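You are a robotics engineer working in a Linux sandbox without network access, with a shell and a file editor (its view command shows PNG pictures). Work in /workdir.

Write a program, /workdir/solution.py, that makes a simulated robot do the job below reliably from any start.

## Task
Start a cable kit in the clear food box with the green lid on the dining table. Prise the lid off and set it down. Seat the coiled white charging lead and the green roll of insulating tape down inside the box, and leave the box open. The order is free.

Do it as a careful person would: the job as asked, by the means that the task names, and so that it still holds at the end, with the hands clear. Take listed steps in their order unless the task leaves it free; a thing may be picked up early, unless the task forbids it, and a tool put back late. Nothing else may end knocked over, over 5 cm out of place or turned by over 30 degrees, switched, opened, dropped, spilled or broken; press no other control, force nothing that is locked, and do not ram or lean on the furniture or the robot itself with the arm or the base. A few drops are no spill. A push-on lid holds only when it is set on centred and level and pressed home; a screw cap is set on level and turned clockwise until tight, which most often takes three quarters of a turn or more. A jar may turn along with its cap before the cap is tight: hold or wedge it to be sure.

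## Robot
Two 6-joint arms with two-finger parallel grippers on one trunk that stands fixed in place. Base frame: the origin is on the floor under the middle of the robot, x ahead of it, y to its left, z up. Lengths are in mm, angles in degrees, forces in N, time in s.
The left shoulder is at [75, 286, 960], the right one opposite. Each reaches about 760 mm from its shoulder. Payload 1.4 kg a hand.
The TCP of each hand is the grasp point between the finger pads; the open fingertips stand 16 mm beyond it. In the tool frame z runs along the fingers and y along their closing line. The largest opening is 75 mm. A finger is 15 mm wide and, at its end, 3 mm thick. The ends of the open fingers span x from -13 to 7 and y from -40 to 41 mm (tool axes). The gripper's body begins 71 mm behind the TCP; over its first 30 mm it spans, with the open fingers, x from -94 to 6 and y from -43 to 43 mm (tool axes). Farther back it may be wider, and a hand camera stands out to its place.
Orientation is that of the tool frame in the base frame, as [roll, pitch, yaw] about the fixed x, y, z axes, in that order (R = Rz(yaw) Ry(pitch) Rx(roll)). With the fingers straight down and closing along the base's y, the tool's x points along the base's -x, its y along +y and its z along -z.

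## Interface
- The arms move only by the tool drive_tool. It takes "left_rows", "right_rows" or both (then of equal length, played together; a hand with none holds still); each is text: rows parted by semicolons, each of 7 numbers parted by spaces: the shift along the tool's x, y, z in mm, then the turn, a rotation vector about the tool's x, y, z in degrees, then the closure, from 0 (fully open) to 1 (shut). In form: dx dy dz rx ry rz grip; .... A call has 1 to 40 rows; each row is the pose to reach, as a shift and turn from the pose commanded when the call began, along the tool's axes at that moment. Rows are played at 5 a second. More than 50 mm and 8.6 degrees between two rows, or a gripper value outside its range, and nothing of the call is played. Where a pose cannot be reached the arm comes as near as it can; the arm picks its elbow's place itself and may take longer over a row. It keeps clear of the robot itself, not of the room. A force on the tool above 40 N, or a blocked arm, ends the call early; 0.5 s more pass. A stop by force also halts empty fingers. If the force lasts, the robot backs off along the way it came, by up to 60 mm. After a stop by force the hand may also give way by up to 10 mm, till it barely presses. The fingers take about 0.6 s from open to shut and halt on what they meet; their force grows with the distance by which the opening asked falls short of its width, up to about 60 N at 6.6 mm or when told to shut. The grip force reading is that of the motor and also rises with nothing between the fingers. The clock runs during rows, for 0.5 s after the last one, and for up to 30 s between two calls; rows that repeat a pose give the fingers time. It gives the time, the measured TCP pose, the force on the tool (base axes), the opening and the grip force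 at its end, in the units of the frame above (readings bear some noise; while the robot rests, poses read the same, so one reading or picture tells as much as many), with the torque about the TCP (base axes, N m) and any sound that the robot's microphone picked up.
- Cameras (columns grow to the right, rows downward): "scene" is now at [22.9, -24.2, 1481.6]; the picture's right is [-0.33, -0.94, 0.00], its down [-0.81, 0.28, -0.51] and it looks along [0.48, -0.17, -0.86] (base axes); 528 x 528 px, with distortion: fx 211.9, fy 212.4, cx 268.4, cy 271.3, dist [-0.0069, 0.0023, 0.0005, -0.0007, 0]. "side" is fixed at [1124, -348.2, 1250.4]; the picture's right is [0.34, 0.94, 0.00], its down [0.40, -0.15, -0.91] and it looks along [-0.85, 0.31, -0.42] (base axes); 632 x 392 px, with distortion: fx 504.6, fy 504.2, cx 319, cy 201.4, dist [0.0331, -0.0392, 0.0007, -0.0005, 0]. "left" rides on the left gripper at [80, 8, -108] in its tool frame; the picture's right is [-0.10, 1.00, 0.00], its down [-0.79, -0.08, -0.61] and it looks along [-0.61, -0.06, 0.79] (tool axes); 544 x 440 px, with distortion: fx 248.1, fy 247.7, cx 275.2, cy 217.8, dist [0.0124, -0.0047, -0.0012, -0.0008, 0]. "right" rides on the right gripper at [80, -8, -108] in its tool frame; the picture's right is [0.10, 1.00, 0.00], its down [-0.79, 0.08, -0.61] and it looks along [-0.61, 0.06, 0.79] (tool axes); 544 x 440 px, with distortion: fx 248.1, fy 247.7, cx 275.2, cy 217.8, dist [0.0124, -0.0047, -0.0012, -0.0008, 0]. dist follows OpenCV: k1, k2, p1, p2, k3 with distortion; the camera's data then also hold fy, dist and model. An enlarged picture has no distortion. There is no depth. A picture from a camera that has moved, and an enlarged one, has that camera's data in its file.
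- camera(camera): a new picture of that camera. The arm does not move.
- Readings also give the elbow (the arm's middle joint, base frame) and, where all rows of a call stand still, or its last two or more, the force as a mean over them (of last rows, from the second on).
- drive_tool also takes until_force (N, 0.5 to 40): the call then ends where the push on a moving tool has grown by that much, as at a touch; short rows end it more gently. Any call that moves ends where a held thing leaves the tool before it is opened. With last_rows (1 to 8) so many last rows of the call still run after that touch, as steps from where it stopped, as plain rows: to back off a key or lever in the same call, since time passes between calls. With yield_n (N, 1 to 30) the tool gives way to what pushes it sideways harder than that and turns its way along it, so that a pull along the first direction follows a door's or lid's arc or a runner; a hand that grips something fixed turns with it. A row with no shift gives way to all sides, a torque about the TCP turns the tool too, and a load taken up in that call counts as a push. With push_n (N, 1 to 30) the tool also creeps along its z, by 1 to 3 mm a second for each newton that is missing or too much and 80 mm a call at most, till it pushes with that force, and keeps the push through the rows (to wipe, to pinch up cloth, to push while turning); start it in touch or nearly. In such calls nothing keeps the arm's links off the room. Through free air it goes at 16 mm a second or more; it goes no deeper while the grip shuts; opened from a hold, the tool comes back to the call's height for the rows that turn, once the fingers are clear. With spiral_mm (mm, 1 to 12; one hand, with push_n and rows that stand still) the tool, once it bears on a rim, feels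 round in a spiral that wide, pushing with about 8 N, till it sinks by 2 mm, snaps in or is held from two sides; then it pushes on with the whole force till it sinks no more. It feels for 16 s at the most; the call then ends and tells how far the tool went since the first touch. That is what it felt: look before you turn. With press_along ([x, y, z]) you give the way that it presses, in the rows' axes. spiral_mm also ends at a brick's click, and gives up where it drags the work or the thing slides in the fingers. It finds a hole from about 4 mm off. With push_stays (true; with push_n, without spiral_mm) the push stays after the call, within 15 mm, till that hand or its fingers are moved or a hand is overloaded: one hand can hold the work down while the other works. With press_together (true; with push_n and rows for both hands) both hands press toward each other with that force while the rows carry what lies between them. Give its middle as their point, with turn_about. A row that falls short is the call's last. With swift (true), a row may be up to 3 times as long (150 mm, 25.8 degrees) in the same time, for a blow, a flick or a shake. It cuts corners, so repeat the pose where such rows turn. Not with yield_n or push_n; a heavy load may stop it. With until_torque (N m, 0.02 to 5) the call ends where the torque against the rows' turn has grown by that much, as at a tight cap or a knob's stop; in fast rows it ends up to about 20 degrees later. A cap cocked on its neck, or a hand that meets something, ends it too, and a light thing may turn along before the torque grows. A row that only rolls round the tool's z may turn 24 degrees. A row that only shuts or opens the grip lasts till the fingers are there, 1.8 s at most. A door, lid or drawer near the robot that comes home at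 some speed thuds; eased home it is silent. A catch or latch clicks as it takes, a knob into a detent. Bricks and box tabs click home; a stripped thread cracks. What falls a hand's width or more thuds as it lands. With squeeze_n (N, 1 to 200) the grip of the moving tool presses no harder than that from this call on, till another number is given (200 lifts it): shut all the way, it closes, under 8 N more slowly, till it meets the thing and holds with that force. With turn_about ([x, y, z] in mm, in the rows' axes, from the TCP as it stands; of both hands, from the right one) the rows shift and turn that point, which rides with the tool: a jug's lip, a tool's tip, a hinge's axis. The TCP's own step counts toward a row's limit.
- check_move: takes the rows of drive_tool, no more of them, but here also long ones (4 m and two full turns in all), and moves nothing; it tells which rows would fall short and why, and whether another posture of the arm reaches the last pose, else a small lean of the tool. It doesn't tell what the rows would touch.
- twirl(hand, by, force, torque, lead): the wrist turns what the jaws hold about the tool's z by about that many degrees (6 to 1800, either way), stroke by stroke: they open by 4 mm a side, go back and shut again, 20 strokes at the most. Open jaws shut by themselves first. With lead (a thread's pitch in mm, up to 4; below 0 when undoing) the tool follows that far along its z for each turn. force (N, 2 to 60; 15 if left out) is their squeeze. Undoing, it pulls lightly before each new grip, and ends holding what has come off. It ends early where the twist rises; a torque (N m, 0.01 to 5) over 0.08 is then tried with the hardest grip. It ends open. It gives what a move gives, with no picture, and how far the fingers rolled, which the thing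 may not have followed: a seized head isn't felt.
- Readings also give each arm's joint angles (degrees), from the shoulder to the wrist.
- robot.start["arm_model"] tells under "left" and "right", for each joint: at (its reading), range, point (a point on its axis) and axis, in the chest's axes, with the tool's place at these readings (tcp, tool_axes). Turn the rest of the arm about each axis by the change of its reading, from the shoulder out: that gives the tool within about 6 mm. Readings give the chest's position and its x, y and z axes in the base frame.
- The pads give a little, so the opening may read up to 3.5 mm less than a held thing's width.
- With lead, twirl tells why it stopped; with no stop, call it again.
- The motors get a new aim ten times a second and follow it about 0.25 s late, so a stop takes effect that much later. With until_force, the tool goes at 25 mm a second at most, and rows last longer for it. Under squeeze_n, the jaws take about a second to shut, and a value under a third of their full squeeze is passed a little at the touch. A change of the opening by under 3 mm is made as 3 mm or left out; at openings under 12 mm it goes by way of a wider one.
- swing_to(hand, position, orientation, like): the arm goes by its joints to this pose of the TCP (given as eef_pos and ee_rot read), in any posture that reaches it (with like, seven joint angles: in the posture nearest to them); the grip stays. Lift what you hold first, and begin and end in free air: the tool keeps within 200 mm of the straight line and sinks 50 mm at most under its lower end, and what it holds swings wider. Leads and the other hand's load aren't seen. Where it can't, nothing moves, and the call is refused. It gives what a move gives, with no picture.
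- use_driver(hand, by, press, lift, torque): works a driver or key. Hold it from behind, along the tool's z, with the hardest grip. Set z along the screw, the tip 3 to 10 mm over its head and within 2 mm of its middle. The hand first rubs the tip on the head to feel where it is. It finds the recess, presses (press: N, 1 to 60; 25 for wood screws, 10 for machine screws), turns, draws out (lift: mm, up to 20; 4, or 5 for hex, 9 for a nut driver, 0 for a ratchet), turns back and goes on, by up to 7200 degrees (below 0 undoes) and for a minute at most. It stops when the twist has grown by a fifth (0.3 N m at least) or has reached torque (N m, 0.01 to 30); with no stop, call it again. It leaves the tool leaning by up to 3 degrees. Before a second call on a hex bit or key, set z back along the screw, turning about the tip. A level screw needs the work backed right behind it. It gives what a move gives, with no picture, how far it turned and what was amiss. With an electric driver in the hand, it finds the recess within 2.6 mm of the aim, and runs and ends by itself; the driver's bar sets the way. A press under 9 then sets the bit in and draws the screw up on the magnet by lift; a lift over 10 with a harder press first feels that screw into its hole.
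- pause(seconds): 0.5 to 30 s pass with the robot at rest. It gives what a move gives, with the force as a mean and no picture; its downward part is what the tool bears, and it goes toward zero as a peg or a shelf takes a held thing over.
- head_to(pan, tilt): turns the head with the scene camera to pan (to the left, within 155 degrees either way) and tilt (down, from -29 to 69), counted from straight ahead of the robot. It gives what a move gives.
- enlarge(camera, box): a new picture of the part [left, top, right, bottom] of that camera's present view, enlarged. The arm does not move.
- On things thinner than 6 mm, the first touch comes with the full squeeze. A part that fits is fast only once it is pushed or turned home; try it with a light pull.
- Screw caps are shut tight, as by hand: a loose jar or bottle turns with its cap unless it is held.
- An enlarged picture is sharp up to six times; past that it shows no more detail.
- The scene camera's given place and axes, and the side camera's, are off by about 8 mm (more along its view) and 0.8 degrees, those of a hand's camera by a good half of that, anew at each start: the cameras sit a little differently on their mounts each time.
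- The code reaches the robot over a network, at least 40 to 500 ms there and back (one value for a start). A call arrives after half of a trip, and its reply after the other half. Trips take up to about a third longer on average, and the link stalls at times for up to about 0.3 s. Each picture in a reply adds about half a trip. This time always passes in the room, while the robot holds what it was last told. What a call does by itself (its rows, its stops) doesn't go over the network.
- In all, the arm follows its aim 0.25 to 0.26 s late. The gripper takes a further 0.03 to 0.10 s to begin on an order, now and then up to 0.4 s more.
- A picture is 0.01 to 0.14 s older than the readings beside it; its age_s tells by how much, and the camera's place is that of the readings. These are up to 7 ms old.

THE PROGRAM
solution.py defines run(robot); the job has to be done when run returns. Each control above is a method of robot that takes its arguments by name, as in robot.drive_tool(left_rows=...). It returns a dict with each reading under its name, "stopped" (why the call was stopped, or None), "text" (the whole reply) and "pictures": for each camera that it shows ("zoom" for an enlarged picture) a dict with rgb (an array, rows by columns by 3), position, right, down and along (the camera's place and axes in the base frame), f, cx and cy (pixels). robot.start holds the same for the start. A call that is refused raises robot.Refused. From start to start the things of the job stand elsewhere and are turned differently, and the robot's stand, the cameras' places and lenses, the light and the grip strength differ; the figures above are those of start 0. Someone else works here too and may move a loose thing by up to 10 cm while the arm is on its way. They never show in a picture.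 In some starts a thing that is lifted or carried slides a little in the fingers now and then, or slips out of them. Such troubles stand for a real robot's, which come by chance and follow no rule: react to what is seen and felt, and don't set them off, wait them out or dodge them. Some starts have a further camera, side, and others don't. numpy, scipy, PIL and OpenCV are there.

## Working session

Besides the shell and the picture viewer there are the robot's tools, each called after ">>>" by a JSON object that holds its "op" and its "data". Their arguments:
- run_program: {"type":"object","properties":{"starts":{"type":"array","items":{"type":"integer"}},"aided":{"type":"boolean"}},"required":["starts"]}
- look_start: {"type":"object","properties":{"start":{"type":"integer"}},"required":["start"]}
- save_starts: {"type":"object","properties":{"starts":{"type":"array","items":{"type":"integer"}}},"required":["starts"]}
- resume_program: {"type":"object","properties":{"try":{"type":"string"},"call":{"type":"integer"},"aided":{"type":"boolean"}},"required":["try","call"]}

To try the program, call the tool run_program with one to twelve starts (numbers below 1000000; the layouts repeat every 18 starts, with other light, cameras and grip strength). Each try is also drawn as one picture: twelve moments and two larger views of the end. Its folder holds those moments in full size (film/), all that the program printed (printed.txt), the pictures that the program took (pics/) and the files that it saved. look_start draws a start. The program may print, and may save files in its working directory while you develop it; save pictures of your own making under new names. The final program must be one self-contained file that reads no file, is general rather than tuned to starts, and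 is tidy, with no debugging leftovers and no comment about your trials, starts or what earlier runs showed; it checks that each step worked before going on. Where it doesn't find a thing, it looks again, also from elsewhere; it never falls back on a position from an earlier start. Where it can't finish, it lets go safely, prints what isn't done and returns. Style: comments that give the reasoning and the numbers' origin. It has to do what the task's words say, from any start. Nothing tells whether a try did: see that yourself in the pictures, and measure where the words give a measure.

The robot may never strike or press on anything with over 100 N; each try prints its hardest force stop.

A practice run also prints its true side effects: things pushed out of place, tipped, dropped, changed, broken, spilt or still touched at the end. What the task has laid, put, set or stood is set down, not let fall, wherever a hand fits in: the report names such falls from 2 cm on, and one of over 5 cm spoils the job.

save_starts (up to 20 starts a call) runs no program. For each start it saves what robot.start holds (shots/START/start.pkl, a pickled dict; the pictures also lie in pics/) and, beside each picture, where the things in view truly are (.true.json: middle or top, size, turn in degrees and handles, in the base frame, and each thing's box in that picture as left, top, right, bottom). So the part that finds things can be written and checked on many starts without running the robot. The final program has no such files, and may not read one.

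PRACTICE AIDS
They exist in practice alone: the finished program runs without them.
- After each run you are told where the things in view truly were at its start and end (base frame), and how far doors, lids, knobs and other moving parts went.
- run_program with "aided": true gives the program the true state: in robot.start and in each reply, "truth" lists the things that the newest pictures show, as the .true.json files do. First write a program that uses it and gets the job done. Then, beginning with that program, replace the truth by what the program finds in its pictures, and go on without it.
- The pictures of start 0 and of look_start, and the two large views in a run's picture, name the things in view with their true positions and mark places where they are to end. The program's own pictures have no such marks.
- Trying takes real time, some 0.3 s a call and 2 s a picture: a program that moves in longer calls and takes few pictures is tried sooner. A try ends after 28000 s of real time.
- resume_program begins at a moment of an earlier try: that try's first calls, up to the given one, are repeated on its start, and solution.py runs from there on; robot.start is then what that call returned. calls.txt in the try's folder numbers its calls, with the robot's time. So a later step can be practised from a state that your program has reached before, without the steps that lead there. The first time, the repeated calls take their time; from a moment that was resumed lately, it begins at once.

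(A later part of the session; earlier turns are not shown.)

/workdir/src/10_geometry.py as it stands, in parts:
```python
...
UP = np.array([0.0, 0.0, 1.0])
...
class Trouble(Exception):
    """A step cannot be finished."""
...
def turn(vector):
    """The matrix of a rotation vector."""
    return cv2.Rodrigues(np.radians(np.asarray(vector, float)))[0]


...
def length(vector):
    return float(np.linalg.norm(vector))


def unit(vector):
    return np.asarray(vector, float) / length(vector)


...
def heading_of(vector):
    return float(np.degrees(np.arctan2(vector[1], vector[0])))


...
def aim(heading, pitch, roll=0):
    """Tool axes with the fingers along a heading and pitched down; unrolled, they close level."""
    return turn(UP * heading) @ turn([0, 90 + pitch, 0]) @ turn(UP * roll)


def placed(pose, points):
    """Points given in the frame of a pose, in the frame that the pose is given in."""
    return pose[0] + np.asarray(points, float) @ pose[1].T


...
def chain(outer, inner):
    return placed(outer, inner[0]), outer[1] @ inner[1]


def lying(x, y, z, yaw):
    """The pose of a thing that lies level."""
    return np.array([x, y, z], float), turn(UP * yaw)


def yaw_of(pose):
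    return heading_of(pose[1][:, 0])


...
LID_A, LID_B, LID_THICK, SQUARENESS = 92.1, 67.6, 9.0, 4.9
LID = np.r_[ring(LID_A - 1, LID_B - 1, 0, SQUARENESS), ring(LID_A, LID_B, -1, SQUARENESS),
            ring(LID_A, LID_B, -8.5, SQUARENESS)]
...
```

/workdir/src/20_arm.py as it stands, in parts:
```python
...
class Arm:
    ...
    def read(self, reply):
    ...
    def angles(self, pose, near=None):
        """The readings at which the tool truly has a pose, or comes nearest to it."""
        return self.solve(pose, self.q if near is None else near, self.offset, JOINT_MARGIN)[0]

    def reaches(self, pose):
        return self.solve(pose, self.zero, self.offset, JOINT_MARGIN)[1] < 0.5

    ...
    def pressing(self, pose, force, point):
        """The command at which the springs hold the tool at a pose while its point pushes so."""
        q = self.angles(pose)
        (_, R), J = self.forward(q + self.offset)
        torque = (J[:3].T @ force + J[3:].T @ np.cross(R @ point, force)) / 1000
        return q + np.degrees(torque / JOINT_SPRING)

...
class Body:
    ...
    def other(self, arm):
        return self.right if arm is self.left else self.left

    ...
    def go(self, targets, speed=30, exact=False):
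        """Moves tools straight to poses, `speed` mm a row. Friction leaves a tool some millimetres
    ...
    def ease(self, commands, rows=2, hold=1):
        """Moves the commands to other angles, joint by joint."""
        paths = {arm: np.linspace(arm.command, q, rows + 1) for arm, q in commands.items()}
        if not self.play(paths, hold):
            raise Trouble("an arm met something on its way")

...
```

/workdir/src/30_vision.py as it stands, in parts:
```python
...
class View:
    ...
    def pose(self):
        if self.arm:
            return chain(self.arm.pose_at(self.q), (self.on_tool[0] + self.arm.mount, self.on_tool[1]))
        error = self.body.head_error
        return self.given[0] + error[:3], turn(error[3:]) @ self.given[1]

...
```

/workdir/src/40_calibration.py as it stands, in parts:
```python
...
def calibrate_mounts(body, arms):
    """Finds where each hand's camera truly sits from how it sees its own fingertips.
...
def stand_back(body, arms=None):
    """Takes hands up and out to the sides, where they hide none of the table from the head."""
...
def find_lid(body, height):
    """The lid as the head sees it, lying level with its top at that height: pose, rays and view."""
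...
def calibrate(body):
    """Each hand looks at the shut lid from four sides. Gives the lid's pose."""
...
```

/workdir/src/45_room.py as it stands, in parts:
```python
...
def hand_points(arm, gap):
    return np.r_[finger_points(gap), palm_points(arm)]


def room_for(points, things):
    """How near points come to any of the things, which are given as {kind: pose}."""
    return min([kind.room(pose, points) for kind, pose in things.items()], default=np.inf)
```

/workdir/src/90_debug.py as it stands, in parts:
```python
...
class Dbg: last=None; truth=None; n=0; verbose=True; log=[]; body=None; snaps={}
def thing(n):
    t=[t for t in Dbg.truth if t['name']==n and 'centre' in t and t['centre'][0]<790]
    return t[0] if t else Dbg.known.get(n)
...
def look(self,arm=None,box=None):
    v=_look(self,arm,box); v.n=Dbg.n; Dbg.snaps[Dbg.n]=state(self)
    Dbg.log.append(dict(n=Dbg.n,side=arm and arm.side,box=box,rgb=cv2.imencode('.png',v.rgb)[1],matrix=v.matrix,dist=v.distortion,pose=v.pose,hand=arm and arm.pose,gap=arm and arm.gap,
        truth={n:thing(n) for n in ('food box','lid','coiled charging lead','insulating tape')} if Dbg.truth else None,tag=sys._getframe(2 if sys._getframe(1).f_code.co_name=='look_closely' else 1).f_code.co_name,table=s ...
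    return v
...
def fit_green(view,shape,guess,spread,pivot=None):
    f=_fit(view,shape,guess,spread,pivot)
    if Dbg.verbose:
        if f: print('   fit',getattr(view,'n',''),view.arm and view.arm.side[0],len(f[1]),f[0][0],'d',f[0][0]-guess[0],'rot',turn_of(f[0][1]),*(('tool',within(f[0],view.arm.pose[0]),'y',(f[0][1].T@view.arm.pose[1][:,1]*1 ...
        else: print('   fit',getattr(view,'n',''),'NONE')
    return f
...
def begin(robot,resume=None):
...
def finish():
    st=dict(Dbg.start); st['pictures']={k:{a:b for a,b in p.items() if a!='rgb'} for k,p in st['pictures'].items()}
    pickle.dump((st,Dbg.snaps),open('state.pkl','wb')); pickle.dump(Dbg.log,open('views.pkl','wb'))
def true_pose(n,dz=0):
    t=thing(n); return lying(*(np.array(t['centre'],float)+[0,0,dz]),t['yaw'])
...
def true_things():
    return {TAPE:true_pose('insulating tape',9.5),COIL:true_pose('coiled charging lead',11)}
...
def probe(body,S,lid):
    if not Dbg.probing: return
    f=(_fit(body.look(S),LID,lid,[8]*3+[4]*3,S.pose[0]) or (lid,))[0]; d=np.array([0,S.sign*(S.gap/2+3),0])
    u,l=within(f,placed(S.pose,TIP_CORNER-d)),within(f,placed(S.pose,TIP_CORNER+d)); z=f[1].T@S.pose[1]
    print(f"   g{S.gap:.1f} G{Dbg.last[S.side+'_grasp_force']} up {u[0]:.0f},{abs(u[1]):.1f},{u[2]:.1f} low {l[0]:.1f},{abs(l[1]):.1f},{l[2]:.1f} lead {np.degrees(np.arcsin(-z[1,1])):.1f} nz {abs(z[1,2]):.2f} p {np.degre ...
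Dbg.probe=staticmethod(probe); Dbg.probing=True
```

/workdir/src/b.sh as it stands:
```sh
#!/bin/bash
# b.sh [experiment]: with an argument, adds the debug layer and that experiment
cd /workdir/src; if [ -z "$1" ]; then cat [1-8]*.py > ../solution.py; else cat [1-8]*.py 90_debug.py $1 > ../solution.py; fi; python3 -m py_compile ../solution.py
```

```bash
cd /workdir/src && cp 50_prise.py ../dev/50_prise_old.txt && cat > 50_prise.py <<'EOF'
# ---------------------------------------------------------------- prising the lid

# The box is too light to stay down when its lid is lifted, and too wide for a hand. So one hand,
# the spreader, sets its lower fingertip on the wall and its upper one under the lid's skirt, and
# opens. The other hand backs the lid from the far side, which gives the lower tip its friction.
# They work near a corner: there the clamp strains the seal too, and the skirt lifts more easily.
SKIRT = 5.0  # how far the lid stands out over the wall
SPREAD_GAP = 10.0  # the opening at which the spreader comes in
TIP_CORNER = np.array([7.0, 0.0, 16.0])  # the fingertips' corner on the camera's side
# The spreader's heading into the wall and its pitch. The lower tip grips only while the fingers
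# meet the wall at about 45 degrees; the flatter slant has the hand's rail just clear of the table.
SLANTS = (51, 19), (56, 25)
LEAD = 7.5  # the lower tip is nearer by this angle, a little over the wall's taper, so it alone bears
PLACES = -0.44, 0.58  # the upper tip's place in half lengths of the side; the lower one is at about half
BACKING_POINT = np.array([-20.0, 0.0, 1.0])  # on the fingers' slanted edges
BACKING_PITCH = 42.0  # sets these edges upright
# The clamp's force and the spreader's opening, step by step. An arm blocks from about 28 N on.
CLAMPING = 4, 8, 11
SPREADING = (11, 10), (11, 15), (13, 19), (16, 22), (20, 24), (25, 25)


def facing(lid):
    """The lid's frame, turned by quarters till its x points ahead, and its half sizes along x and y."""
    quarters = round(yaw_of(lid) / 90)
    return (lid[0], lid[1] @ turn(UP * -90 * quarters)), *((LID_B, LID_A) if quarters % 2 else (LID_A, LID_B))


def edge_frame(lid, sign, place):
    """The frame on the left (+1) or right edge of the lid's top, with its x along the edge."""
    frame, a, b = facing(lid)
    y, y_before = b * (1 - abs(np.array([place, place - 0.1])) ** SQUARENESS) ** (1 / SQUARENESS)
    return chain(frame, lying(place * a, sign * y, 0, heading_of([0.1 * a, sign * (y - y_before)])))


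def spreader_axes(sign, heading, pitch):
    """Tool axes at the left (+1) or right wall, rolled so that the lower tip leads."""
    z = aim(-heading * sign, pitch)[:, 2]
    inward = np.array([0, -sign, 0.0])
    across = inward - z * (z @ inward)
    along_wall = unit(np.cross(z, across))
    along_wall *= -np.sign(along_wall[2])
    lean = np.arcsin(np.sin(np.radians(LEAD)) / length(across))
    down = along_wall * np.cos(lean) + unit(across) * np.sin(lean)
    return np.c_[np.cross(down * sign, z), down * sign, z]


def spreader_pose(arm, lid, place, slant, out=0, up=0):
    """The pose that has the upper fingertip at the wall, 2 mm under the skirt."""
    axes = spreader_axes(arm.sign, *slant)
    tip = np.array([0, arm.sign * (out - SKIRT), up - LID_THICK - 2])
    return chain(edge_frame(lid, arm.sign, place),
                 (tip - axes @ (TIP_CORNER - [0, arm.sign * (SPREAD_GAP / 2 + 3), 0]), axes))


def backer_pose(arm, lid, place, out=0, up=0):
    """The pose that has both open fingers on the lid's edge, the outer one facing the spreader."""
    frame, a, b = facing(lid)
    axes = aim(-90 * arm.sign, BACKING_PITCH)
    edge = np.array([np.sign(place) * (0.58 * a - 33), arm.sign * (b + out), up - 3])
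    return chain(frame, (edge - axes @ BACKING_POINT, axes))


def lid_from_hand(body, arm, lid):
    """The lid's pose as one hand sees it nearby, which takes out what calibration leaves over."""
    fit = fit_green(body.look(arm), LID, lid, [4] * 3 + [1.5] * 3, arm.pose[0])
    if fit is None or length(fit[0][0] - lid[0]) > 20:
        raise Trouble("the lid is not where it was seen")
    return fit[0]


def spreading_ways(body, lid):
    """The hands, places and slants that are in reach, each with the points that the hand sweeps."""
    ways = {}
    for arm, place, slant in itertools.product(body.arms, PLACES, SLANTS):
        poses = [spreader_pose(arm, lid, place, slant, out) for out in (0, 12, 25)]
        backer = body.other(arm)
        if arm.reaches(poses[0]) and backer.reaches(backer_pose(backer, lid, place)):
            ways[arm, place, slant] = np.concatenate([placed(pose, hand_points(arm, 26)) for pose in poses])
    return ways


def prise(body, lid, spreader, place, slant):
    """One go at the lid. True if the seal was heard to pop."""
    backer = body.other(spreader)
    seen = lid

    def stand(out, up=0):
        return {spreader: spreader_pose(spreader, seen, place, slant, out, up),
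                backer: backer_pose(backer, lid, place, out, up)}

    spreader.gap_command, backer.gap_command = SPREAD_GAP, 66
    body.go(stand(50, 70), 40)
    for out, up in ((25, 25), (12, 0)):
        seen = lid_from_hand(body, spreader, seen)
        body.go(stand(out, up), 15, exact=True)
    seen = lid_from_hand(body, spreader, seen)
    body.go(stand(2), 5, exact=True)
    touch, trim = stand(-1), {spreader: 0, backer: 0}
    inward = facing(lid)[0][1][:, 1] * -spreader.sign
    lower_tip = TIP_CORNER + [0, spreader.sign * (SPREAD_GAP / 2 + 3), 0]

    def clamp(push):
        # The spreader pushes square to the wall, which leans by 6 degrees. The backer bears higher
        # up, and leans down a little to keep the box from tipping.
        body.ease({spreader: spreader.pressing(touch[spreader], (inward + UP / 10) * push, lower_tip) + trim[spreader],
                   backer: backer.pressing(touch[backer], -(inward + UP / 5) * push, BACKING_POINT) + trim[backer]})

    body.sounds = ""
    try:
        for force in CLAMPING:
            clamp(force)
            for arm, (p, R) in touch.items():  # all but the give along the push is made up for
                trim[arm] = trim[arm] + arm.angles((p + inward * ((arm.pose[0] - p) @ inward), R)) - arm.q
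        for force, gap in SPREADING:
            if "pop" not in body.sounds:
                spreader.gap_command = gap
                clamp(force)
                Dbg.probe(body, spreader, seen)
    finally:
        if "pop" in body.sounds:  # lets the lid down on the rim again
            spreader.gap_command = SPREAD_GAP
        body.ease({arm: arm.angles(pose) for arm, pose in stand(0, 2).items()}, rows=8)
        body.go(stand(20, 4), 6)
        body.go(stand(45, 50), 20)
    return "pop" in body.sounds


EOF
cat > x8.py <<'EOF'
def run(robot):
    body=begin(robot); Dbg.verbose=None
    try:
        calibrate_mounts(body,body.arms); lid=calibrate(body)
        shift=lid[0]-true_pose('lid',5)[0]; print('shift',shift)
        t=true_things(); things={k:(p[0]+shift,p[1]) for k,p in t.items()}; tried=[]
        for _ in range(3):
          try:
            ways={w:room_for(p,things) for w,p in spreading_ways(body,lid).items()}
            ways={w:-min(r,20)+10*SLANTS.index(w[2])+30*tried.count(w)-3*(w[1]>0) for w,r in ways.items() if r>8}
            if not ways: print('no place'); return
            way=min(ways,key=ways.get); tried.append(way); print('way',way[0].side,way[1:])
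            if prise(body,lid,*way): break
          except Trouble as e: print('TROUBLE',e)
          stand_back(body); lid=find_lid(body,body.table+73)[0]
        else: print('NO POP'); return
    except Trouble as e: print('TROUBLE',e)
    finally: finish()
EOF
./b.sh x8.py
```

```text
(no output)
```

>>> {"op": "run_program", "data": {"starts": [1,3,6,10,11,15], "aided": true}}

```text
start 1: the program ran to its end; ended at 175 s after 126 calls; force stops 0; side effects: none; picture: runs/038_start1/film.png
truly, at the start (base frame, mm): food box middle [530.0, 0.0, 795.0], turned 0.0 degrees; coiled charging lead middle [589.0, -289.0, 771.0], turned 52.0 degrees; food box top [530.0, 0.0, 764.0], turned 0.0 degrees; insulating tape middle [563.0, 191.0, 769.0], turned -39.0 degrees; lid middle [530.0, 0.0, 828.0], turned 0.0 degrees
truly, at the end (base frame, mm): food box middle [532.0, -2.0, 795.0], turned 4.0 degrees; coiled charging lead middle [589.0, -289.0, 771.0], turned 52.0 degrees; food box top [532.0, -2.0, 764.0], turned 4.0 degrees; insulating tape middle [563.0, 191.0, 769.0], turned -39.0 degrees
truly, parts that move: salt mill top turns from 0 (shut) to 360 (open) degrees: 0 at the start, 0 to 0 on the way, 0 at the end; wallet flap turns from 0 (shut) to 175 (open) degrees: -0 at the start, -0 to -0 on the way, -0 at the end; pepper mill top turns from 0 (shut) to 360 (open) degrees: 0 at the start, 0 to 0 on the way, 0 at the end
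box [530, 0, 795] y0 t0 | lid [530, 0, 828] y0 t0 | coil [589, -289, 771] y52 t0 | tape [563, 191, 769] y-39 t0
adjust 9 [532.4  -1.6 834.5] -0.3 worst 0.91 [-0.  -0.4 -0.  -0.   0.  -0.6] [-0.9  0.3 -0.4  1.7 -0.6 -1.5] [-1.  -1.7  0.4 -0.3 -0.1 -0.6] [-4.3  0.1  3.6] [4.5 4.3 0.8] 0.4s
shift [ 2.4 -1.6  1.5]
way left (-0.44, (51, 19))
   g8.8 G0.3 up -38,63.7,-13.5 low -46.9,61.7,-25.2 lead 7.7 nz 0.73 p 20 z816 t0,0 
   g15.2 G0.3 up -35,63.8,-9.2 low -47.3,60.8,-26.1 lead 8.1 nz 0.73 p 19 z818 t0,0 
   g18.8 G0.1 up -35,64.1,-9.3 low -49.9,60.3,-29.1 lead 8.9 nz 0.73 p 18 z818 t1,1 
   g21.6 G0.0 up -36,64.0,-9.3 low -51.6,59.5,-31.4 lead 9.3 nz 0.74 p 17 z820 t2,2 
   g24.8 G0.1 up -35,64.4,-8.7 low -53.0,59.1,-33.2 lead 9.8 nz 0.74 p 16 z821 t3,3 
   g24.8 G0.0 up -35,64.1,-9.0 low -53.0,58.8,-33.5 lead 9.9 nz 0.75 p 16 z822 t3,4 
way right (-0.44, (51, 19))
   g10.0 G0.3 up -38,64.1,-11.8 low -47.4,61.9,-24.4 lead 7.8 nz 0.73 p 19 z816 t0,0 
   g15.2 G0.1 up -36,64.2,-8.5 low -48.9,61.3,-25.4 lead 8.0 nz 0.73 p 19 z818 t0,0 
   g19.2 G0.0 up -36,64.7,-7.9 low -51.0,60.8,-28.1 lead 8.9 nz 0.73 p 18 z819 t1,2 
   g22.0 G0.2 up -37,65.4,-7.8 low -52.9,60.8,-30.2 lead 9.6 nz 0.74 p 17 z820 t2,3 
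   g24.8 G0.0 up -37,65.3,-7.9 low -55.1,59.9,-32.4 lead 10.1 nz 0.74 p 16 z822 t3,4 
   g24.8 G0.0 up -37,64.9,-7.8 low -55.0,59.5,-32.3 lead 10.1 nz 0.74 p 16 z822 t3,4 
way right (0.58, (51, 19))
   g9.6 G0.1 up 59,60.7,-10.9 low 49.5,58.6,-23.3 lead 7.8 nz 0.73 p 19 z820 t0,0 
   g14.4 G0.1 up 60,61.3,-9.4 low 47.9,58.5,-25.6 lead 8.1 nz 0.73 p 19 z820 t0,0 
   g18.4 G0.1 up 62,62.2,-9.0 low 47.6,58.9,-28.3 lead 7.8 nz 0.73 p 19 z818 t0,0 
   g22.0 G0.0 up 65,62.8,-3.7 low 48.3,59.0,-26.1 lead 7.9 nz 0.72 p 19 z822 t0,0 
   g24.8 G0.0 up 67,62.5,1.4 low 50.1,58.3,-23.7 lead 7.8 nz 0.73 p 18 z826 t1,1 
   g24.8 G0.1 up 67,62.7,3.9 low 50.4,58.5,-21.5 lead 7.8 nz 0.72 p 17 z828 t0,0 
NO POP

start 3: the program ran to its end; ended at 48 s after 47 calls; force stops 0; side effects: none; picture: runs/038_start3/film.png
truly, at the start (base frame, mm): food box middle [530.0, -50.0, 795.0], turned 0.0 degrees; coiled charging lead middle [471.0, -281.0, 771.0], turned -86.0 degrees; insulating tape middle [579.0, 76.0, 769.0], turned 140.0 degrees; lid middle [530.0, -50.0, 828.0], turned 0.0 degrees
truly, at the end (base frame, mm): food box middle [533.0, -51.0, 795.0], turned 3.0 degrees; coiled charging lead middle [471.0, -281.0, 771.0], turned -86.0 degrees; food box top [533.0, -51.0, 764.0], turned 3.0 degrees; insulating tape middle [579.0, 76.0, 769.0], turned 140.0 degrees; lid middle [533.0, -51.0, 829.0], turned 2.0 degrees; salt mill top middle [853.0, -144.0, 881.0], turned to 0.0 degrees (shut 0.0, open 360.0); salt mill middle [853.0, -144.0, 810.0], turned -90.0 degrees; mill tray middle [898.0, -138.0, 767.0], turned -82.0 degrees; chilli sauce bottle middle [902.0, -32.0, 829.0], turned -30.0 degrees; lid middle [902.0, -32.0, 886.0], turned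 -30.0 degrees; mayonnaise bottle middle [902.0, 53.0, 847.0], turned -40.0 degrees; wallet flap middle [922.0, -255.0, 780.0], turned to -0.0 degrees (shut 0.0, open 175.0); lid middle [902.0, 53.0, 921.0], turned -40.0 degrees; wallet middle [922.0, -255.0, 766.0], turned -86.0 degrees; pepper mill top middle [942.0, -132.0, 881.0], turned to 0.0 degrees (shut 0.0, open 360.0); pepper mill middle [942.0, -132.0, 810.0], turned -90.0 degrees
truly, parts that move: salt mill top turns from 0 (shut) to 360 (open) degrees: 0 at the start, 0 to 0 on the way, 0 at the end; wallet flap turns from 0 (shut) to 175 (open) degrees: -0 at the start, -0 to -0 on the way, -0 at the end; pepper mill top turns from 0 (shut) to 360 (open) degrees: 0 at the start, 0 to 0 on the way, 0 at the end
box [530, -50, 795] y0 t0 | lid [530, -50, 828] y0 t0 | coil [471, -281, 771] y-86 t0 | tape [579, 76, 769] y140 t0
adjust 9 [524.6 -51.5 833.7] -0.6 worst 0.82 [-0.4 -0.   0.3  2.3 -0.2 -0.8] [ 0.1 -0.1  0.2  1.9  1.  -2.4] [-1.8 -1.4 -2.7 -0.1 -0.  -0. ] [-5.4 -0.8  2.6] [-1.8 10.3 -0.5] 0.5s
shift [-5.4 -1.5  0.7]
way left (-0.44, (51, 19))
   g10.2 G0.1 up -42,61.1,-13.4 low -52.2,58.7,-26.1 lead 8.6 nz 0.73 p 19 z819 t1,1 
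   g15.0 G0.1 up -39,62.3,-9.2 low -51.7,58.9,-25.8 lead 9.2 nz 0.73 p 18 z822 t1,1 
[43] l [469.6  20.3 822.8] F[-5 14  1] g19 ; r [ 507.7 -131.4  817.5] F[  7 -12   3] g66  pop box [535, -52, 796] y2 t2 | lid [535, -52, 832] y2 t2
   g18.9 G0.1 up -39,61.0,-10.2 low -53.5,56.7,-30.0 lead 10.0 nz 0.73 p 17 z823 t2,2 pop

start 6: the program ran to its end; ended at 104 s after 87 calls; force stops 0; side effects: none; picture: runs/038_start6/film.png
truly, at the start (base frame, mm): food box middle [530.0, 50.0, 795.0], turned 0.0 degrees; coiled charging lead middle [534.0, -101.0, 771.0], turned 180.0 degrees; insulating tape middle [482.0, 187.0, 769.0], turned -99.0 degrees; lid middle [530.0, 50.0, 828.0], turned 0.0 degrees
truly, at the end (base frame, mm): food box middle [531.0, 53.0, 795.0], turned -10.0 degrees; coiled charging lead middle [534.0, -101.0, 771.0], turned 180.0 degrees; insulating tape middle [482.0, 187.0, 769.0], turned -99.0 degrees; lid middle [531.0, 53.0, 829.0], turned -9.0 degrees; salt mill top middle [853.0, -44.0, 881.0], turned to 0.0 degrees (shut 0.0, open 360.0); mayonnaise bottle middle [902.0, 153.0, 847.0], turned -40.0 degrees; salt mill middle [853.0, -44.0, 810.0], turned -90.0 degrees; lid middle [902.0, 153.0, 921.0], turned -40.0 degrees; lid middle [903.0, 68.0, 886.0], turned -30.0 degrees; chilli sauce bottle middle [903.0, 68.0, 829.0], turned -30.0 degrees; condiment caddy middle [928.0, 155.0, 867.0], turned -87.0 degrees; relish bottle middle [946.0, 231.0, 842.0], turned -60.0 degrees; lid middle [946.0, 231.0, 911.0], turned -60.0 degrees; mill tray middle [898.0, -38.0, 767.0], turned -82.0 degrees; vinegar bottle middle [958.0, 86.0, 842.0], turned -50.0 degrees; lid middle [958.0, 86.0, 911.0], turned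 -50.0 degrees
truly, parts that move: salt mill top turns from 0 (shut) to 360 (open) degrees: 0 at the start, 0 to 0 on the way, 0 at the end; wallet flap turns from 0 (shut) to 175 (open) degrees: -0 at the start, -0 to -0 on the way, -0 at the end
box [530, 50, 795] y0 t0 | lid [530, 50, 828] y0 t0 | coil [534, -101, 771] y180 t0 | tape [482, 187, 769] y-99 t0
adjust 9 [523.2  54.7 833.4] -0.1 worst 0.99 [-0.9  0.3 -0.1  3.2  0.5 -0.1] [-0.6  0.4 -0.2  2.9 -1.8 -0.9] [-10.5   0.3   3.8  -0.2  -0.1   0. ] [-7.   3.2  6.8] [-2.2 -3.2 -0.4] 0.6s
shift [-6.8  4.7  0.4]
way left (0.58, (51, 19))
   g9.9 G0.1 up 54,62.9,-12.2 low 44.4,60.8,-24.8 lead 7.3 nz 0.74 p 19 z816 t1,1 
   g14.9 G0.0 up 57,62.9,-8.5 low 44.1,60.3,-25.1 lead 7.2 nz 0.74 p 19 z818 t1,1 
   g18.5 G0.1 up 58,63.4,-7.3 low 43.7,60.4,-26.8 lead 7.2 nz 0.73 p 19 z818 t0,1 
   g21.4 G0.1 up 61,63.9,-4.8 low 45.1,60.2,-26.5 lead 7.7 nz 0.73 p 19 z820 t1,1 
   g24.1 G0.0 up 64,63.7,-1.8 low 46.6,59.9,-25.8 lead 7.2 nz 0.72 p 20 z821 t0,0 
   g24.1 G0.0 up 67,63.0,1.2 low 49.3,59.2,-23.1 lead 7.3 nz 0.72 p 19 z824 t0,0 
way left (0.58, (56, 25))
   g10.2 G0.0 up 48,64.3,-13.6 low 35.3,62.2,-24.0 lead 7.5 nz 0.76 p 25 z817 t0,0 
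   g15.2 G0.0 up 51,64.2,-8.9 low 35.4,61.5,-22.6 lead 7.2 nz 0.76 p 25 z821 t0,0 
   g19.1 G0.0 up 53,64.9,-9.1 low 34.3,61.7,-25.3 lead 7.3 nz 0.75 p 26 z820 t0,0 
   g21.8 G0.2 up 55,65.4,-7.5 low 34.5,61.9,-25.5 lead 7.3 nz 0.75 p 25 z821 t0,0 
[83] l [566.4 127.2 822.4] F[ 9 19 -5] g25 ; r [530.5 -15.7 817.2] F[ -4 -18   3] g66  pop box [529, 54, 795] y-9 t0 | lid [529, 55, 830] y-9 t2
   g24.8 G0.1 up 57,64.3,-8.0 low 34.6,60.0,-28.2 lead 8.1 nz 0.76 p 24 z822 t0,2 pop

start 10: the program ran to its end; ended at 110 s after 86 calls; force stops 0; side effects: none; picture: runs/038_start10/film.png
truly, at the start (base frame, mm): food box middle [530.0, 0.0, 795.0], turned 0.0 degrees; coiled charging lead middle [479.0, -248.0, 771.0], turned -130.0 degrees; insulating tape middle [454.0, 127.0, 769.0], turned -132.0 degrees; lid middle [530.0, 0.0, 828.0], turned 0.0 degrees
truly, at the end (base frame, mm): food box middle [532.0, 2.0, 795.0], turned -7.0 degrees; coiled charging lead middle [479.0, -248.0, 771.0], turned -130.0 degrees; food box top [532.0, 2.0, 764.0], turned -7.0 degrees; insulating tape middle [454.0, 127.0, 769.0], turned -132.0 degrees; lid middle [531.0, 2.0, 829.0], turned -7.0 degrees; salt mill top middle [853.0, -94.0, 881.0], turned to 0.0 degrees (shut 0.0, open 360.0); salt mill middle [853.0, -94.0, 810.0], turned -90.0 degrees; mayonnaise bottle middle [902.0, 103.0, 847.0], turned -40.0 degrees; lid middle [902.0, 103.0, 921.0], turned -40.0 degrees; lid middle [903.0, 18.0, 886.0], turned -30.0 degrees; chilli sauce bottle middle [902.0, 18.0, 829.0], turned -30.0 degrees; condiment caddy middle [928.0, 105.0, 867.0], turned -87.0 degrees; mill tray middle [898.0, -88.0, 767.0], turned -82.0 degrees; relish bottle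 middle [946.0, 181.0, 842.0], turned -60.0 degrees; lid middle [946.0, 181.0, 911.0], turned -60.0 degrees; vinegar bottle middle [958.0, 36.0, 842.0], turned -50.0 degrees
truly, parts that move: salt mill top turns from 0 (shut) to 360 (open) degrees: 0 at the start, 0 to 0 on the way, 0 at the end; wallet flap turns from 0 (shut) to 175 (open) degrees: -0 at the start, -0 to -0 on the way, -0 at the end; pepper mill top turns from 0 (shut) to 360 (open) degrees: 0 at the start, 0 to 0 on the way, 0 at the end
box [530, 0, 795] y0 t0 | lid [530, 0, 828] y0 t0 | coil [479, -248, 771] y-130 t0 | tape [454, 127, 769] y-132 t0
adjust 9 [524.5  -2.8 836.5] 0.0 worst 0.67 [-0.5 -0.4  0.2  1.9 -0.6  2.3] [-1.1 -0.4  0.2  2.7 -2.  -2. ] [ 7.8  2.6 -7.1  0.5 -0.5 -0.3] [-5.8 -1.8  5.9] [-3.1  4.3  2.2] 0.5s
shift [-5.5 -2.8  3.5]
way left (0.58, (51, 19))
   g9.7 G0.0 up 54,62.6,-8.9 low 44.7,60.6,-21.3 lead 7.4 nz 0.74 p 19 z822 t0,0 
   g14.4 G0.1 up 56,63.2,-8.2 low 43.6,60.5,-24.3 lead 7.7 nz 0.73 p 19 z822 t0,0 
   g19.1 G0.1 up 59,63.3,-7.8 low 43.5,60.0,-27.6 lead 7.6 nz 0.73 p 19 z821 t0,0 
   g22.0 G0.0 up 63,63.6,-2.7 low 46.0,59.9,-25.0 lead 7.8 nz 0.73 p 19 z824 t0,0 
   g24.8 G0.1 up 66,63.7,1.2 low 48.3,59.5,-23.7 lead 7.8 nz 0.72 p 18 z827 t0,0 
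   g24.5 G0.1 up 69,62.8,5.7 low 52.0,58.7,-19.5 lead 7.7 nz 0.72 p 17 z832 t0,0 
way left (0.58, (56, 25))
   g9.7 G0.1 up 50,63.3,-13.5 low 38.5,61.4,-23.5 lead 7.1 nz 0.76 p 25 z822 t0,0 
   g14.8 G0.1 up 53,63.6,-12.1 low 36.9,61.0,-25.4 lead 7.1 nz 0.76 p 25 z822 t0,0 
   g18.7 G0.1 up 55,64.0,-11.1 low 36.2,60.9,-27.0 lead 7.2 nz 0.76 p 25 z822 t0,0 
   g21.6 G0.1 up 56,63.7,-9.8 low 35.6,60.3,-27.8 lead 7.0 nz 0.76 p 25 z822 t0,0 
[82] l [569.4  68.9 824.7] F[ 4 17 -2] g24 ; r [536.3 -73.1 819.9] F[ -6 -18   4] g66  pop box [531, 2, 795] y-7 t0 | lid [531, 3, 830] y-7 t2
   g24.5 G0.1 up 57,63.6,-9.3 low 34.9,59.5,-29.5 lead 7.8 nz 0.77 p 24 z825 t0,2 pop

start 11: the program ran to its end; ended at 135 s after 125 calls; force stops 0; side effects: none; picture: runs/038_start11/film.png
truly, at the start (base frame, mm): food box middle [480.0, 0.0, 795.0], turned 0.0 degrees; coiled charging lead middle [449.0, -195.0, 771.0], turned 92.0 degrees; insulating tape middle [385.0, 220.0, 769.0], turned 174.0 degrees; lid middle [480.0, 0.0, 828.0], turned 0.0 degrees
truly, at the end (base frame, mm): food box middle [472.0, 11.0, 795.0], turned -8.0 degrees; coiled charging lead middle [449.0, -195.0, 771.0], turned 92.0 degrees; food box top [472.0, 11.0, 764.0], turned -8.0 degrees; insulating tape middle [385.0, 220.0, 769.0], turned 174.0 degrees; lid middle [472.0, 11.0, 828.0], turned -8.0 degrees
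truly, parts that move: salt mill top turns from 0 (shut) to 360 (open) degrees: 0 at the start, 0 to 0 on the way, 0 at the end; pepper mill top turns from 0 (shut) to 360 (open) degrees: 0 at the start, 0 to 0 on the way, 0 at the end; wallet flap turns from 0 (shut) to 175 (open) degrees: -0 at the start, -0 to -0 on the way, -0 at the end
box [480, 0, 795] y0 t0 | lid [480, 0, 828] y0 t0 | coil [449, -195, 771] y92 t0 | tape [385, 220, 769] y174 t0
adjust 9 [489.2 -15.4 833.2] -1.4 worst 0.97 [ 2.2 -0.4  0.6 -5.4  0.6 -2.4] [-3.   0.2 -0.2  1.8 -0.  -0.3] [15.6 -1.1 -6.   0.1 -0.8 -0.9] [-7.  -0.4  9.3] [ 5.2  1.1 -1.6] 0.9s
shift [  9.2 -15.4   0.2]
way left (0.58, (51, 19))
   g10.2 G0.0 up 55,62.4,-9.6 low 44.9,60.3,-22.4 lead 7.4 nz 0.74 p 19 z820 t0,0 
   g14.9 G0.0 up 56,63.3,-8.2 low 43.5,60.5,-24.7 lead 7.6 nz 0.74 p 19 z820 t1,1 
   g18.6 G0.1 up 58,63.2,-8.1 low 43.4,60.0,-27.5 lead 7.3 nz 0.73 p 20 z818 t0,0 
   g21.2 G0.1 up 60,63.3,-7.9 low 43.5,59.9,-29.4 lead 7.0 nz 0.72 p 20 z818 t0,0 
   g23.9 G0.0 up 64,64.2,-0.4 low 46.8,60.2,-24.4 lead 7.6 nz 0.72 p 19 z823 t0,0 
   g23.8 G0.1 up 68,62.7,4.7 low 51.5,58.6,-19.6 lead 7.7 nz 0.72 p 18 z829 t0,0 
way left (0.58, (56, 25))
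   g9.9 G0.0 up 55,62.8,-9.4 low 43.0,60.9,-19.9 lead 7.0 nz 0.75 p 25 z822 t0,0 
   g14.6 G0.0 up 57,63.4,-8.4 low 41.5,60.8,-22.1 lead 7.3 nz 0.75 p 25 z821 t0,0 
   g18.4 G0.1 up 60,64.1,-7.2 low 41.6,61.1,-23.4 lead 7.3 nz 0.74 p 25 z821 t0,0 
   g22.1 G0.0 up 67,63.3,0.1 low 46.8,59.7,-19.1 lead 7.5 nz 0.74 p 25 z827 t0,0 
   g24.7 G0.0 up 69,63.9,1.7 low 46.8,60.1,-19.5 lead 7.2 nz 0.74 p 25 z828 t0,0 
   g24.6 G0.1 up 72,63.3,5.8 low 51.1,59.5,-15.8 lead 7.2 nz 0.73 p 24 z831 t0,0 
way left (0.58, (51, 19))
   g9.9 G0.0 up 55,62.1,-9.5 low 45.2,60.3,-22.2 lead 6.7 nz 0.74 p 19 z820 t0,0 
   g14.6 G0.1 up 56,62.8,-9.1 low 43.6,60.3,-25.5 lead 6.9 nz 0.74 p 19 z818 t0,0 
   g18.3 G0.0 up 58,62.9,-8.5 low 43.2,60.0,-27.9 lead 6.8 nz 0.74 p 19 z818 t0,0 
   g21.8 G0.1 up 59,63.1,-8.0 low 43.0,59.9,-30.3 lead 6.7 nz 0.74 p 19 z818 t1,1 
   g24.8 G0.0 up 65,62.9,-0.7 low 47.7,59.1,-25.7 lead 7.0 nz 0.74 p 18 z823 t1,1 
   g24.7 G0.1 up 68,62.6,1.3 low 50.3,58.9,-23.7 lead 7.1 nz 0.73 p 18 z825 t1,1 
NO POP

start 15: the program ran to its end; ended at 8 s after 10 calls; force stops 0; side effects: none; picture: runs/038_start15/film.png
truly, at the start (base frame, mm): food box middle [580.0, -50.0, 795.0], turned 0.0 degrees; coiled charging lead middle [670.0, -256.0, 771.0], turned -110.0 degrees; insulating tape middle [631.0, 92.0, 769.0], turned 151.0 degrees; lid middle [580.0, -50.0, 828.0], turned 0.0 degrees
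truly, at the end (base frame, mm): food box middle [580.0, -50.0, 795.0], turned 0.0 degrees; coiled charging lead middle [670.0, -256.0, 771.0], turned -110.0 degrees; food box top [580.0, -50.0, 764.0], turned 0.0 degrees; insulating tape middle [631.0, 92.0, 769.0], turned 151.0 degrees
box [580, -50, 795] y0 t0 | lid [580, -50, 828] y0 t0 | coil [670, -256, 771] y-110 t0 | tape [631, 92, 769] y151 t0
TROUBLE the green lid is nowhere to be seen
```

```bash
cd /workdir/src && cat > x10.py <<'EOF'
TRIES=[(-20,0,.2,0),(-30,-10,.2,0),(40,20,.2,0),(-40,-20,.2,0)]
def run(robot):
    body=begin(robot,('035_start1',26)); Dbg.verbose=None; S,B=body.right,body.left
    try:
        shift=np.array([2.6,-2.3,1.3]); first=True
        for along,ba,down,upw in TRIES:
          try:
            t=true_pose('lid',5); lid=lying(*(t[0]+shift),yaw_of(t)); print((along,ba,down,upw),t[0])
            R=aim(90,20); tip=np.array([0,0,16.]); RB=aim(-90,42)
            def stand(out,up=0): return {S:chain(lid,(np.array([along,-(61.5+out),-22+up])-R@tip,R)),B:chain(lid,(np.array([ba,LID_B+out,up-3])-RB@BACKING_POINT,RB))}
            S.gap_command=0; B.gap_command=66
            if first: body.go(stand(50,70),40); first=False
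            body.go(stand(20,5),20); body.go(stand(3),6,exact=True); T=stand(-1); inward=lid[1][:,1]; trim={S:0,B:0}
            def cmd(N): return {S:S.pressing(T[S],(inward+UP*upw)*N,tip)+trim[S],B:B.pressing(T[B],-(inward+UP*down)*N,BACKING_POINT)+trim[B]}
            for N in (6,12,16,20,24,27):
                body.ease(cmd(N),3)
                for a,(q,A) in T.items(): trim[a]=trim[a]+a.angles((q+inward*((a.pose[0]-q)@inward),A))-a.q
                if N>=16:
                    body.look(S); print(N,Dbg.last['left_wrist_force'],Dbg.last['right_wrist_force'],[(thing(n)['yaw'],thing(n)['tilt']) for n in ('food box','lid')],body.sounds)
                if body.sounds: break
            body.ease({a:a.angles(q) for a,q in stand(1).items()},6); body.go(stand(20,5),8); body.look(S)
            if body.sounds: break
          except Trouble as e: print(e)
    finally: finish()
EOF
./b.sh x10.py
```

```text
(no output)
```

>>> {"op": "resume_program", "data": {"try": "035_start1", "call": 26, "aided": true}}

```text
start 1: the program ran to its end; ended at 79 s after 29 calls; force stops 0; side effects: none; picture: runs/039_start1/film.png
truly, at the start (base frame, mm): food box middle [530.0, 0.0, 795.0], turned 0.0 degrees; coiled charging lead middle [589.0, -289.0, 771.0], turned 52.0 degrees; food box top [530.0, 0.0, 764.0], turned 0.0 degrees; insulating tape middle [563.0, 191.0, 769.0], turned -39.0 degrees; lid middle [530.0, 0.0, 828.0], turned 0.0 degrees
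truly, at the end (base frame, mm): food box middle [534.0, 5.0, 795.0], turned 0.0 degrees; coiled charging lead middle [589.0, -289.0, 771.0], turned 52.0 degrees; food box top [534.0, 5.0, 764.0], turned 0.0 degrees; insulating tape middle [563.0, 191.0, 769.0], turned -39.0 degrees; lid middle [534.0, 5.0, 829.0], turned 0.0 degrees; salt mill middle [853.0, -94.0, 810.0], turned -90.0 degrees; salt mill top middle [853.0, -94.0, 881.0], turned to 0.0 degrees (shut 0.0, open 360.0); mayonnaise bottle middle [902.0, 103.0, 847.0], turned -40.0 degrees; chilli sauce bottle middle [902.0, 18.0, 829.0], turned -30.0 degrees; mill tray middle [898.0, -88.0, 767.0], turned -82.0 degrees; lid middle [902.0, 103.0, 921.0], turned -40.0 degrees; lid middle [903.0, 18.0, 886.0], turned -30.0 degrees; condiment caddy middle [928.0, 105.0, 867.0], turned -87.0 degrees; relish bottle middle [946.0, 181.0, 842.0], turned -60.0 degrees; wallet flap middle [922.0, -205.0, 780.0], turned to -0.0 degrees (shut 0.0, open 175.0); wallet middle [922.0, -205.0, 766.0], turned -86.0 degrees
truly, parts that move: salt mill top turns from 0 (shut) to 360 (open) degrees: 0 at the start, 0 to 0 on the way, 0 at the end; wallet flap turns from 0 (shut) to 175 (open) degrees: -0 at the start, -0 to -0 on the way, -0 at the end
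box [530, 0, 795] y0 t0 | lid [530, 0, 828] y0 t0 | coil [589, -289, 771] y52 t0 | tape [563, 191, 769] y-39 t0
(-20, 0, 0.2, 0) [530.   0. 833.]
16 [1.2, 16.4, 4.4] [1.3, -14.8, -1.5] [(1.0, 0), (1.0, 0)] 
20 [-2.9, 20.5, 3.9] [-1.0, -17.8, -1.9] [(0.0, 0), (0.0, 0)] 
24 [4.2, 24.6, 5.9] [-3.8, -20.8, -1.7] [(1.0, 0), (1.0, 0)] 
27 [-3.6, 27.7, 6.1] [-1.6, -24.3, -0.9] [(1.0, 0), (1.0, 0)] 
(-30, -10, 0.2, 0) [532.   2. 833.]
[51] l [522.4  78.8 817.7] F[ 6 16  2] g66 ; r [504.1 -74.3 817.8] F[  2 -16  -2] g0  pop box [533, 6, 795] y0 t0 | lid [533, 4, 830] y0 t1
16 [5.8, 16.0, 2.1] [2.0, -15.5, -1.9] [(0.0, 0), (0.0, 1)] pop
```

```bash
cd /workdir/src && python3 - <<'EOF'
s=open('90_debug.py').read()
s=s.replace('''z{S.pose[0][2]:.0f}",f"t''','''z{S.pose[0][2]:.0f}",np.array(Dbg.last[S.side+'_wrist_force']).round().astype(int),np.array(Dbg.last[body.other(S).side+'_wrist_force']).round().astype(int),f"y{thing('food box')['yaw']:.0f},{thing('lid')['yaw']:.0f} t''')
open('90_debug.py','w').write(s)
EOF
cat > x9.py <<'EOF'
TRIES=[((51,19),-.44,((11,10),(15,10),(19,10),(23,10),(23,15),(23,20),(23,25)))]
def run(robot):
    global SPREADING
    body=begin(robot,('035_start1',26)); Dbg.verbose=None
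    try:
        shift=np.array([2.6,-2.3,1.3])
        for slant,along,SPREADING in TRIES:
            t=true_pose('lid',5); print(slant,along,t[0])
            try:
                if prise(body,(t[0]+shift,t[1]),body.right,along,slant): break
            except Trouble as e: print(e)
    finally: finish()
EOF
./b.sh x9.py
```

```text
(no output)
```

>>> {"op": "resume_program", "data": {"try": "035_start1", "call": 26, "aided": true}}

```text
start 1: the program ran to its end; ended at 67 s after 23 calls; force stops 0; side effects: none; picture: runs/040_start1/film.png
truly, at the start (base frame, mm): food box middle [530.0, 0.0, 795.0], turned 0.0 degrees; coiled charging lead middle [589.0, -289.0, 771.0], turned 52.0 degrees; food box top [530.0, 0.0, 764.0], turned 0.0 degrees; insulating tape middle [563.0, 191.0, 769.0], turned -39.0 degrees; lid middle [530.0, 0.0, 828.0], turned 0.0 degrees
truly, at the end (base frame, mm): food box middle [531.0, 1.0, 795.0], turned -3.0 degrees; coiled charging lead middle [589.0, -289.0, 771.0], turned 52.0 degrees; food box top [531.0, 1.0, 764.0], turned -3.0 degrees; insulating tape middle [563.0, 191.0, 769.0], turned -39.0 degrees; lid middle [530.0, 0.0, 829.0], turned -2.0 degrees; salt mill top middle [853.0, -94.0, 881.0], turned to 0.0 degrees (shut 0.0, open 360.0); salt mill middle [853.0, -94.0, 810.0], turned -90.0 degrees; mayonnaise bottle middle [902.0, 103.0, 847.0], turned -40.0 degrees; lid middle [902.0, 103.0, 921.0], turned -40.0 degrees; chilli sauce bottle middle [902.0, 18.0, 829.0], turned -30.0 degrees; lid middle [903.0, 18.0, 886.0], turned -30.0 degrees; condiment caddy middle [928.0, 105.0, 867.0], turned -87.0 degrees; mill tray middle [898.0, -88.0, 767.0], turned -82.0 degrees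; relish bottle middle [946.0, 181.0, 842.0], turned -60.0 degrees; lid middle [946.0, 181.0, 911.0], turned -60.0 degrees
truly, parts that move: salt mill top turns from 0 (shut) to 360 (open) degrees: 0 at the start, 0 to 0 on the way, 0 at the end; wallet flap turns from 0 (shut) to 175 (open) degrees: -0 at the start, -0 to -0 on the way, -0 at the end
box [530, 0, 795] y0 t0 | lid [530, 0, 828] y0 t0 | coil [589, -289, 771] y52 t0 | tape [563, 191, 769] y-39 t0
(51, 19) -0.44 [530.   0. 833.]
   g10.0 G0.0 up -38,63.8,-12.1 low -47.8,61.5,-24.8 lead 8.1 nz 0.73 p 19 z816 [ -1 -13  -1] [-4 11  3] y-2,-2 t0,0 
[45] l [514.1  74.5 819.5] F[-8 14  3] g66 ; r [477.6 -75.9 816.4] F[ -2 -14  -2] g10  pop box [531, 1, 795] y-3 t0 | lid [530, 0, 830] y-2 t1
   g10.0 G0.7 up -40,62.4,-14.7 low -49.5,60.0,-27.3 lead 8.7 nz 0.73 p 19 z816 [ -2 -14  -2] [-8 14  3] y-3,-2 t0,1 pop
```

```bash
cd /workdir/src && cat > x9.py <<'EOF'
BACKING_POINT=np.array([-7.,0,16]); BACKING_PITCH=25
def backer_pose(arm, lid, place, out=0, up=0):
    frame, a, b = facing(lid)
    axes = aim(-90 * arm.sign, BACKING_PITCH)
    edge = np.array([np.clip(place*a-8,-20,20), arm.sign * (b - 6.5 + out), up - 25])
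    return chain(frame, (edge - axes @ BACKING_POINT, axes))
SP=((11,10),(11,15),(11,19),(16,22),(22,25))
TRIES=[((56,25),.05,SP),((51,19),.05,SP),((51,19),-.44,SP)]
def run(robot):
    global SPREADING
    body=begin(robot,('035_start1',26)); Dbg.verbose=None
    try:
        shift=np.array([2.6,-2.3,1.3])
        for slant,along,SPREADING in TRIES:
            t=true_pose('lid',5); print(slant,along,t[0])
            try:
                if prise(body,(t[0]+shift,t[1]),body.right,along,slant): break
            except Trouble as e: print(e)
    finally: finish()
EOF
./b.sh x9.py
```

```text
(no output)
```

>>> {"op": "resume_program", "data": {"try": "035_start1", "call": 26, "aided": true}}

```text
start 1: the program ran to its end; ended at 150 s after 85 calls; force stops 0; side effects: none; picture: runs/041_start1/film.png
truly, at the start (base frame, mm): food box middle [530.0, 0.0, 795.0], turned 0.0 degrees; coiled charging lead middle [589.0, -289.0, 771.0], turned 52.0 degrees; food box top [530.0, 0.0, 764.0], turned 0.0 degrees; insulating tape middle [563.0, 191.0, 769.0], turned -39.0 degrees; lid middle [530.0, 0.0, 828.0], turned 0.0 degrees
truly, at the end (base frame, mm): food box middle [677.0, -71.0, 795.0], turned -25.0 degrees; coiled charging lead middle [582.0, -299.0, 771.0], turned 51.0 degrees; food box top [677.0, -71.0, 764.0], turned -25.0 degrees; insulating tape middle [597.0, 168.0, 769.0], turned -25.0 degrees; lid middle [678.0, -71.0, 829.0], turned -24.0 degrees; salt mill top middle [853.0, -94.0, 881.0], turned to 0.0 degrees (shut 0.0, open 360.0); salt mill middle [853.0, -94.0, 810.0], turned -90.0 degrees; mill tray middle [898.0, -88.0, 767.0], turned -82.0 degrees; wallet flap middle [922.0, -205.0, 780.0],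 turned to -0.0 degrees (shut 0.0, open 175.0); wallet middle [922.0, -205.0, 766.0], turned -86.0 degrees; mayonnaise bottle middle [902.0, 103.0, 847.0], turned -40.0 degrees; chilli sauce bottle middle [902.0, 18.0, 829.0], turned -30.0 degrees; lid middle [903.0, 18.0, 886.0], turned -30.0 degrees; lid middle [902.0, 103.0, 921.0], turned -40.0 degrees; pepper mill top middle [942.0, -82.0, 881.0], turned to 0.0 degrees (shut 0.0, open 360.0); pepper mill middle [942.0, -82.0, 810.0], turned -90.0 degrees
truly, parts that move: salt mill top turns from 0 (shut) to 360 (open) degrees: 0 at the start, 0 to 0 on the way, 0 at the end; wallet flap turns from 0 (shut) to 175 (open) degrees: -0 at the start, -0 to -0 on the way, -0 at the end; pepper mill top turns from 0 (shut) to 360 (open) degrees: 0 at the start, 0 to 0 on the way, 0 at the end
box [530, 0, 795] y0 t0 | lid [530, 0, 828] y0 t0 | coil [589, -289, 771] y52 t0 | tape [563, 191, 769] y-39 t0
(56, 25) 0.05 [530.   0. 833.]
   g10.0 G0.0 up 9,15.0,-59.6 low 0.5,12.3,-73.1 lead 9.4 nz 0.73 p 14 z820 [-3 -2  2] [2 0 0] y-2,-2 t25,25 
   g15.2 G0.0 up 10,15.8,-57.0 low -0.4,12.2,-75.0 lead 9.6 nz 0.73 p 14 z820 [0 0 0] [2 1 1] y-1,-1 t24,24 
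   g19.2 G0.0 up 12,16.1,-55.6 low -1.3,11.9,-76.9 lead 9.7 nz 0.73 p 14 z820 [ 1 -1  0] [2 1 0] y-1,-1 t24,24 
   g22.0 G0.1 up -1,9.5,2.5 low -21.9,6.5,-16.2 lead 6.2 nz 0.79 p 23 z827 [-2 -2  2] [-6  1  1] y10,10 t2,2 
   g25.2 G0.1 up -16,12.0,12.9 low -39.4,14.3,-8.1 lead 4.2 nz 0.84 p 21 z835 [-2 -1  0] [-2  1  2] y15,15 t0,0 
(51, 19) 0.05 [637. -47. 833.]
   g10.0 G0.1 up 0,65.8,-9.2 low -9.4,63.6,-21.9 lead 8.0 nz 0.71 p 20 z820 [ -1 -11  -2] [-9 15 13] y17,17 t0,0 
   g14.8 G0.1 up 2,66.0,-8.7 low -10.4,63.1,-25.2 lead 8.0 nz 0.72 p 19 z820 [  8 -10  -2] [-8 15 14] y17,17 t1,1 
   g18.4 G0.0 up 2,67.0,-8.3 low -12.2,63.3,-27.6 lead 8.7 nz 0.72 p 19 z820 [  7 -10  -2] [-8 14 15] y17,17 t1,1 
   g21.6 G0.1 up 2,66.6,-8.5 low -14.1,62.8,-30.4 lead 7.8 nz 0.71 p 20 z818 [ -5 -14   0] [-11  19  15] y17,17 t1,1 
   g24.8 G0.1 up 4,66.3,-7.8 low -13.6,62.0,-32.5 lead 8.1 nz 0.72 p 19 z820 [ 11 -21  -5] [-12  23  15] y17,17 t1,2 
(51, 19) -0.44 [636. -51. 833.]
   g10.4 G0.0 up -48,62.2,-11.3 low -58.1,59.6,-24.2 lead 9.1 nz 0.71 p 19 z815 [ -2 -11   0] [-5 13 13] y17,17 t0,0 
   g15.2 G0.1 up -46,62.7,-8.8 low -58.8,59.3,-25.5 lead 9.3 nz 0.71 p 19 z817 [  0 -12   0] [-4 13 13] y17,17 t0,0 
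   g19.2 G0.0 up -44,63.5,-8.3 low -59.0,59.0,-28.3 lead 10.1 nz 0.71 p 18 z818 [  4 -12  -1] [-5 12 12] y17,17 t2,2 
[107] l [622.9   9.4 821.6] F[-1  9  8] g67 ; r [ 571.6 -104.2  829. ] F[ -4 -10   1] g22  pop box [661, -71, 815] y-48 t13 | lid [668, -75, 849] y-49 t13 | tape [616, 158, 769] y-25 t0
   g22.0 G0.1 up -59,0.2,-33.1 low -67.4,2.5,-59.8 lead 5.6 nz 0.85 p 4 z829 [ -4 -10   1] [-1  9  8] y-48,-49 t12,12 pop
```

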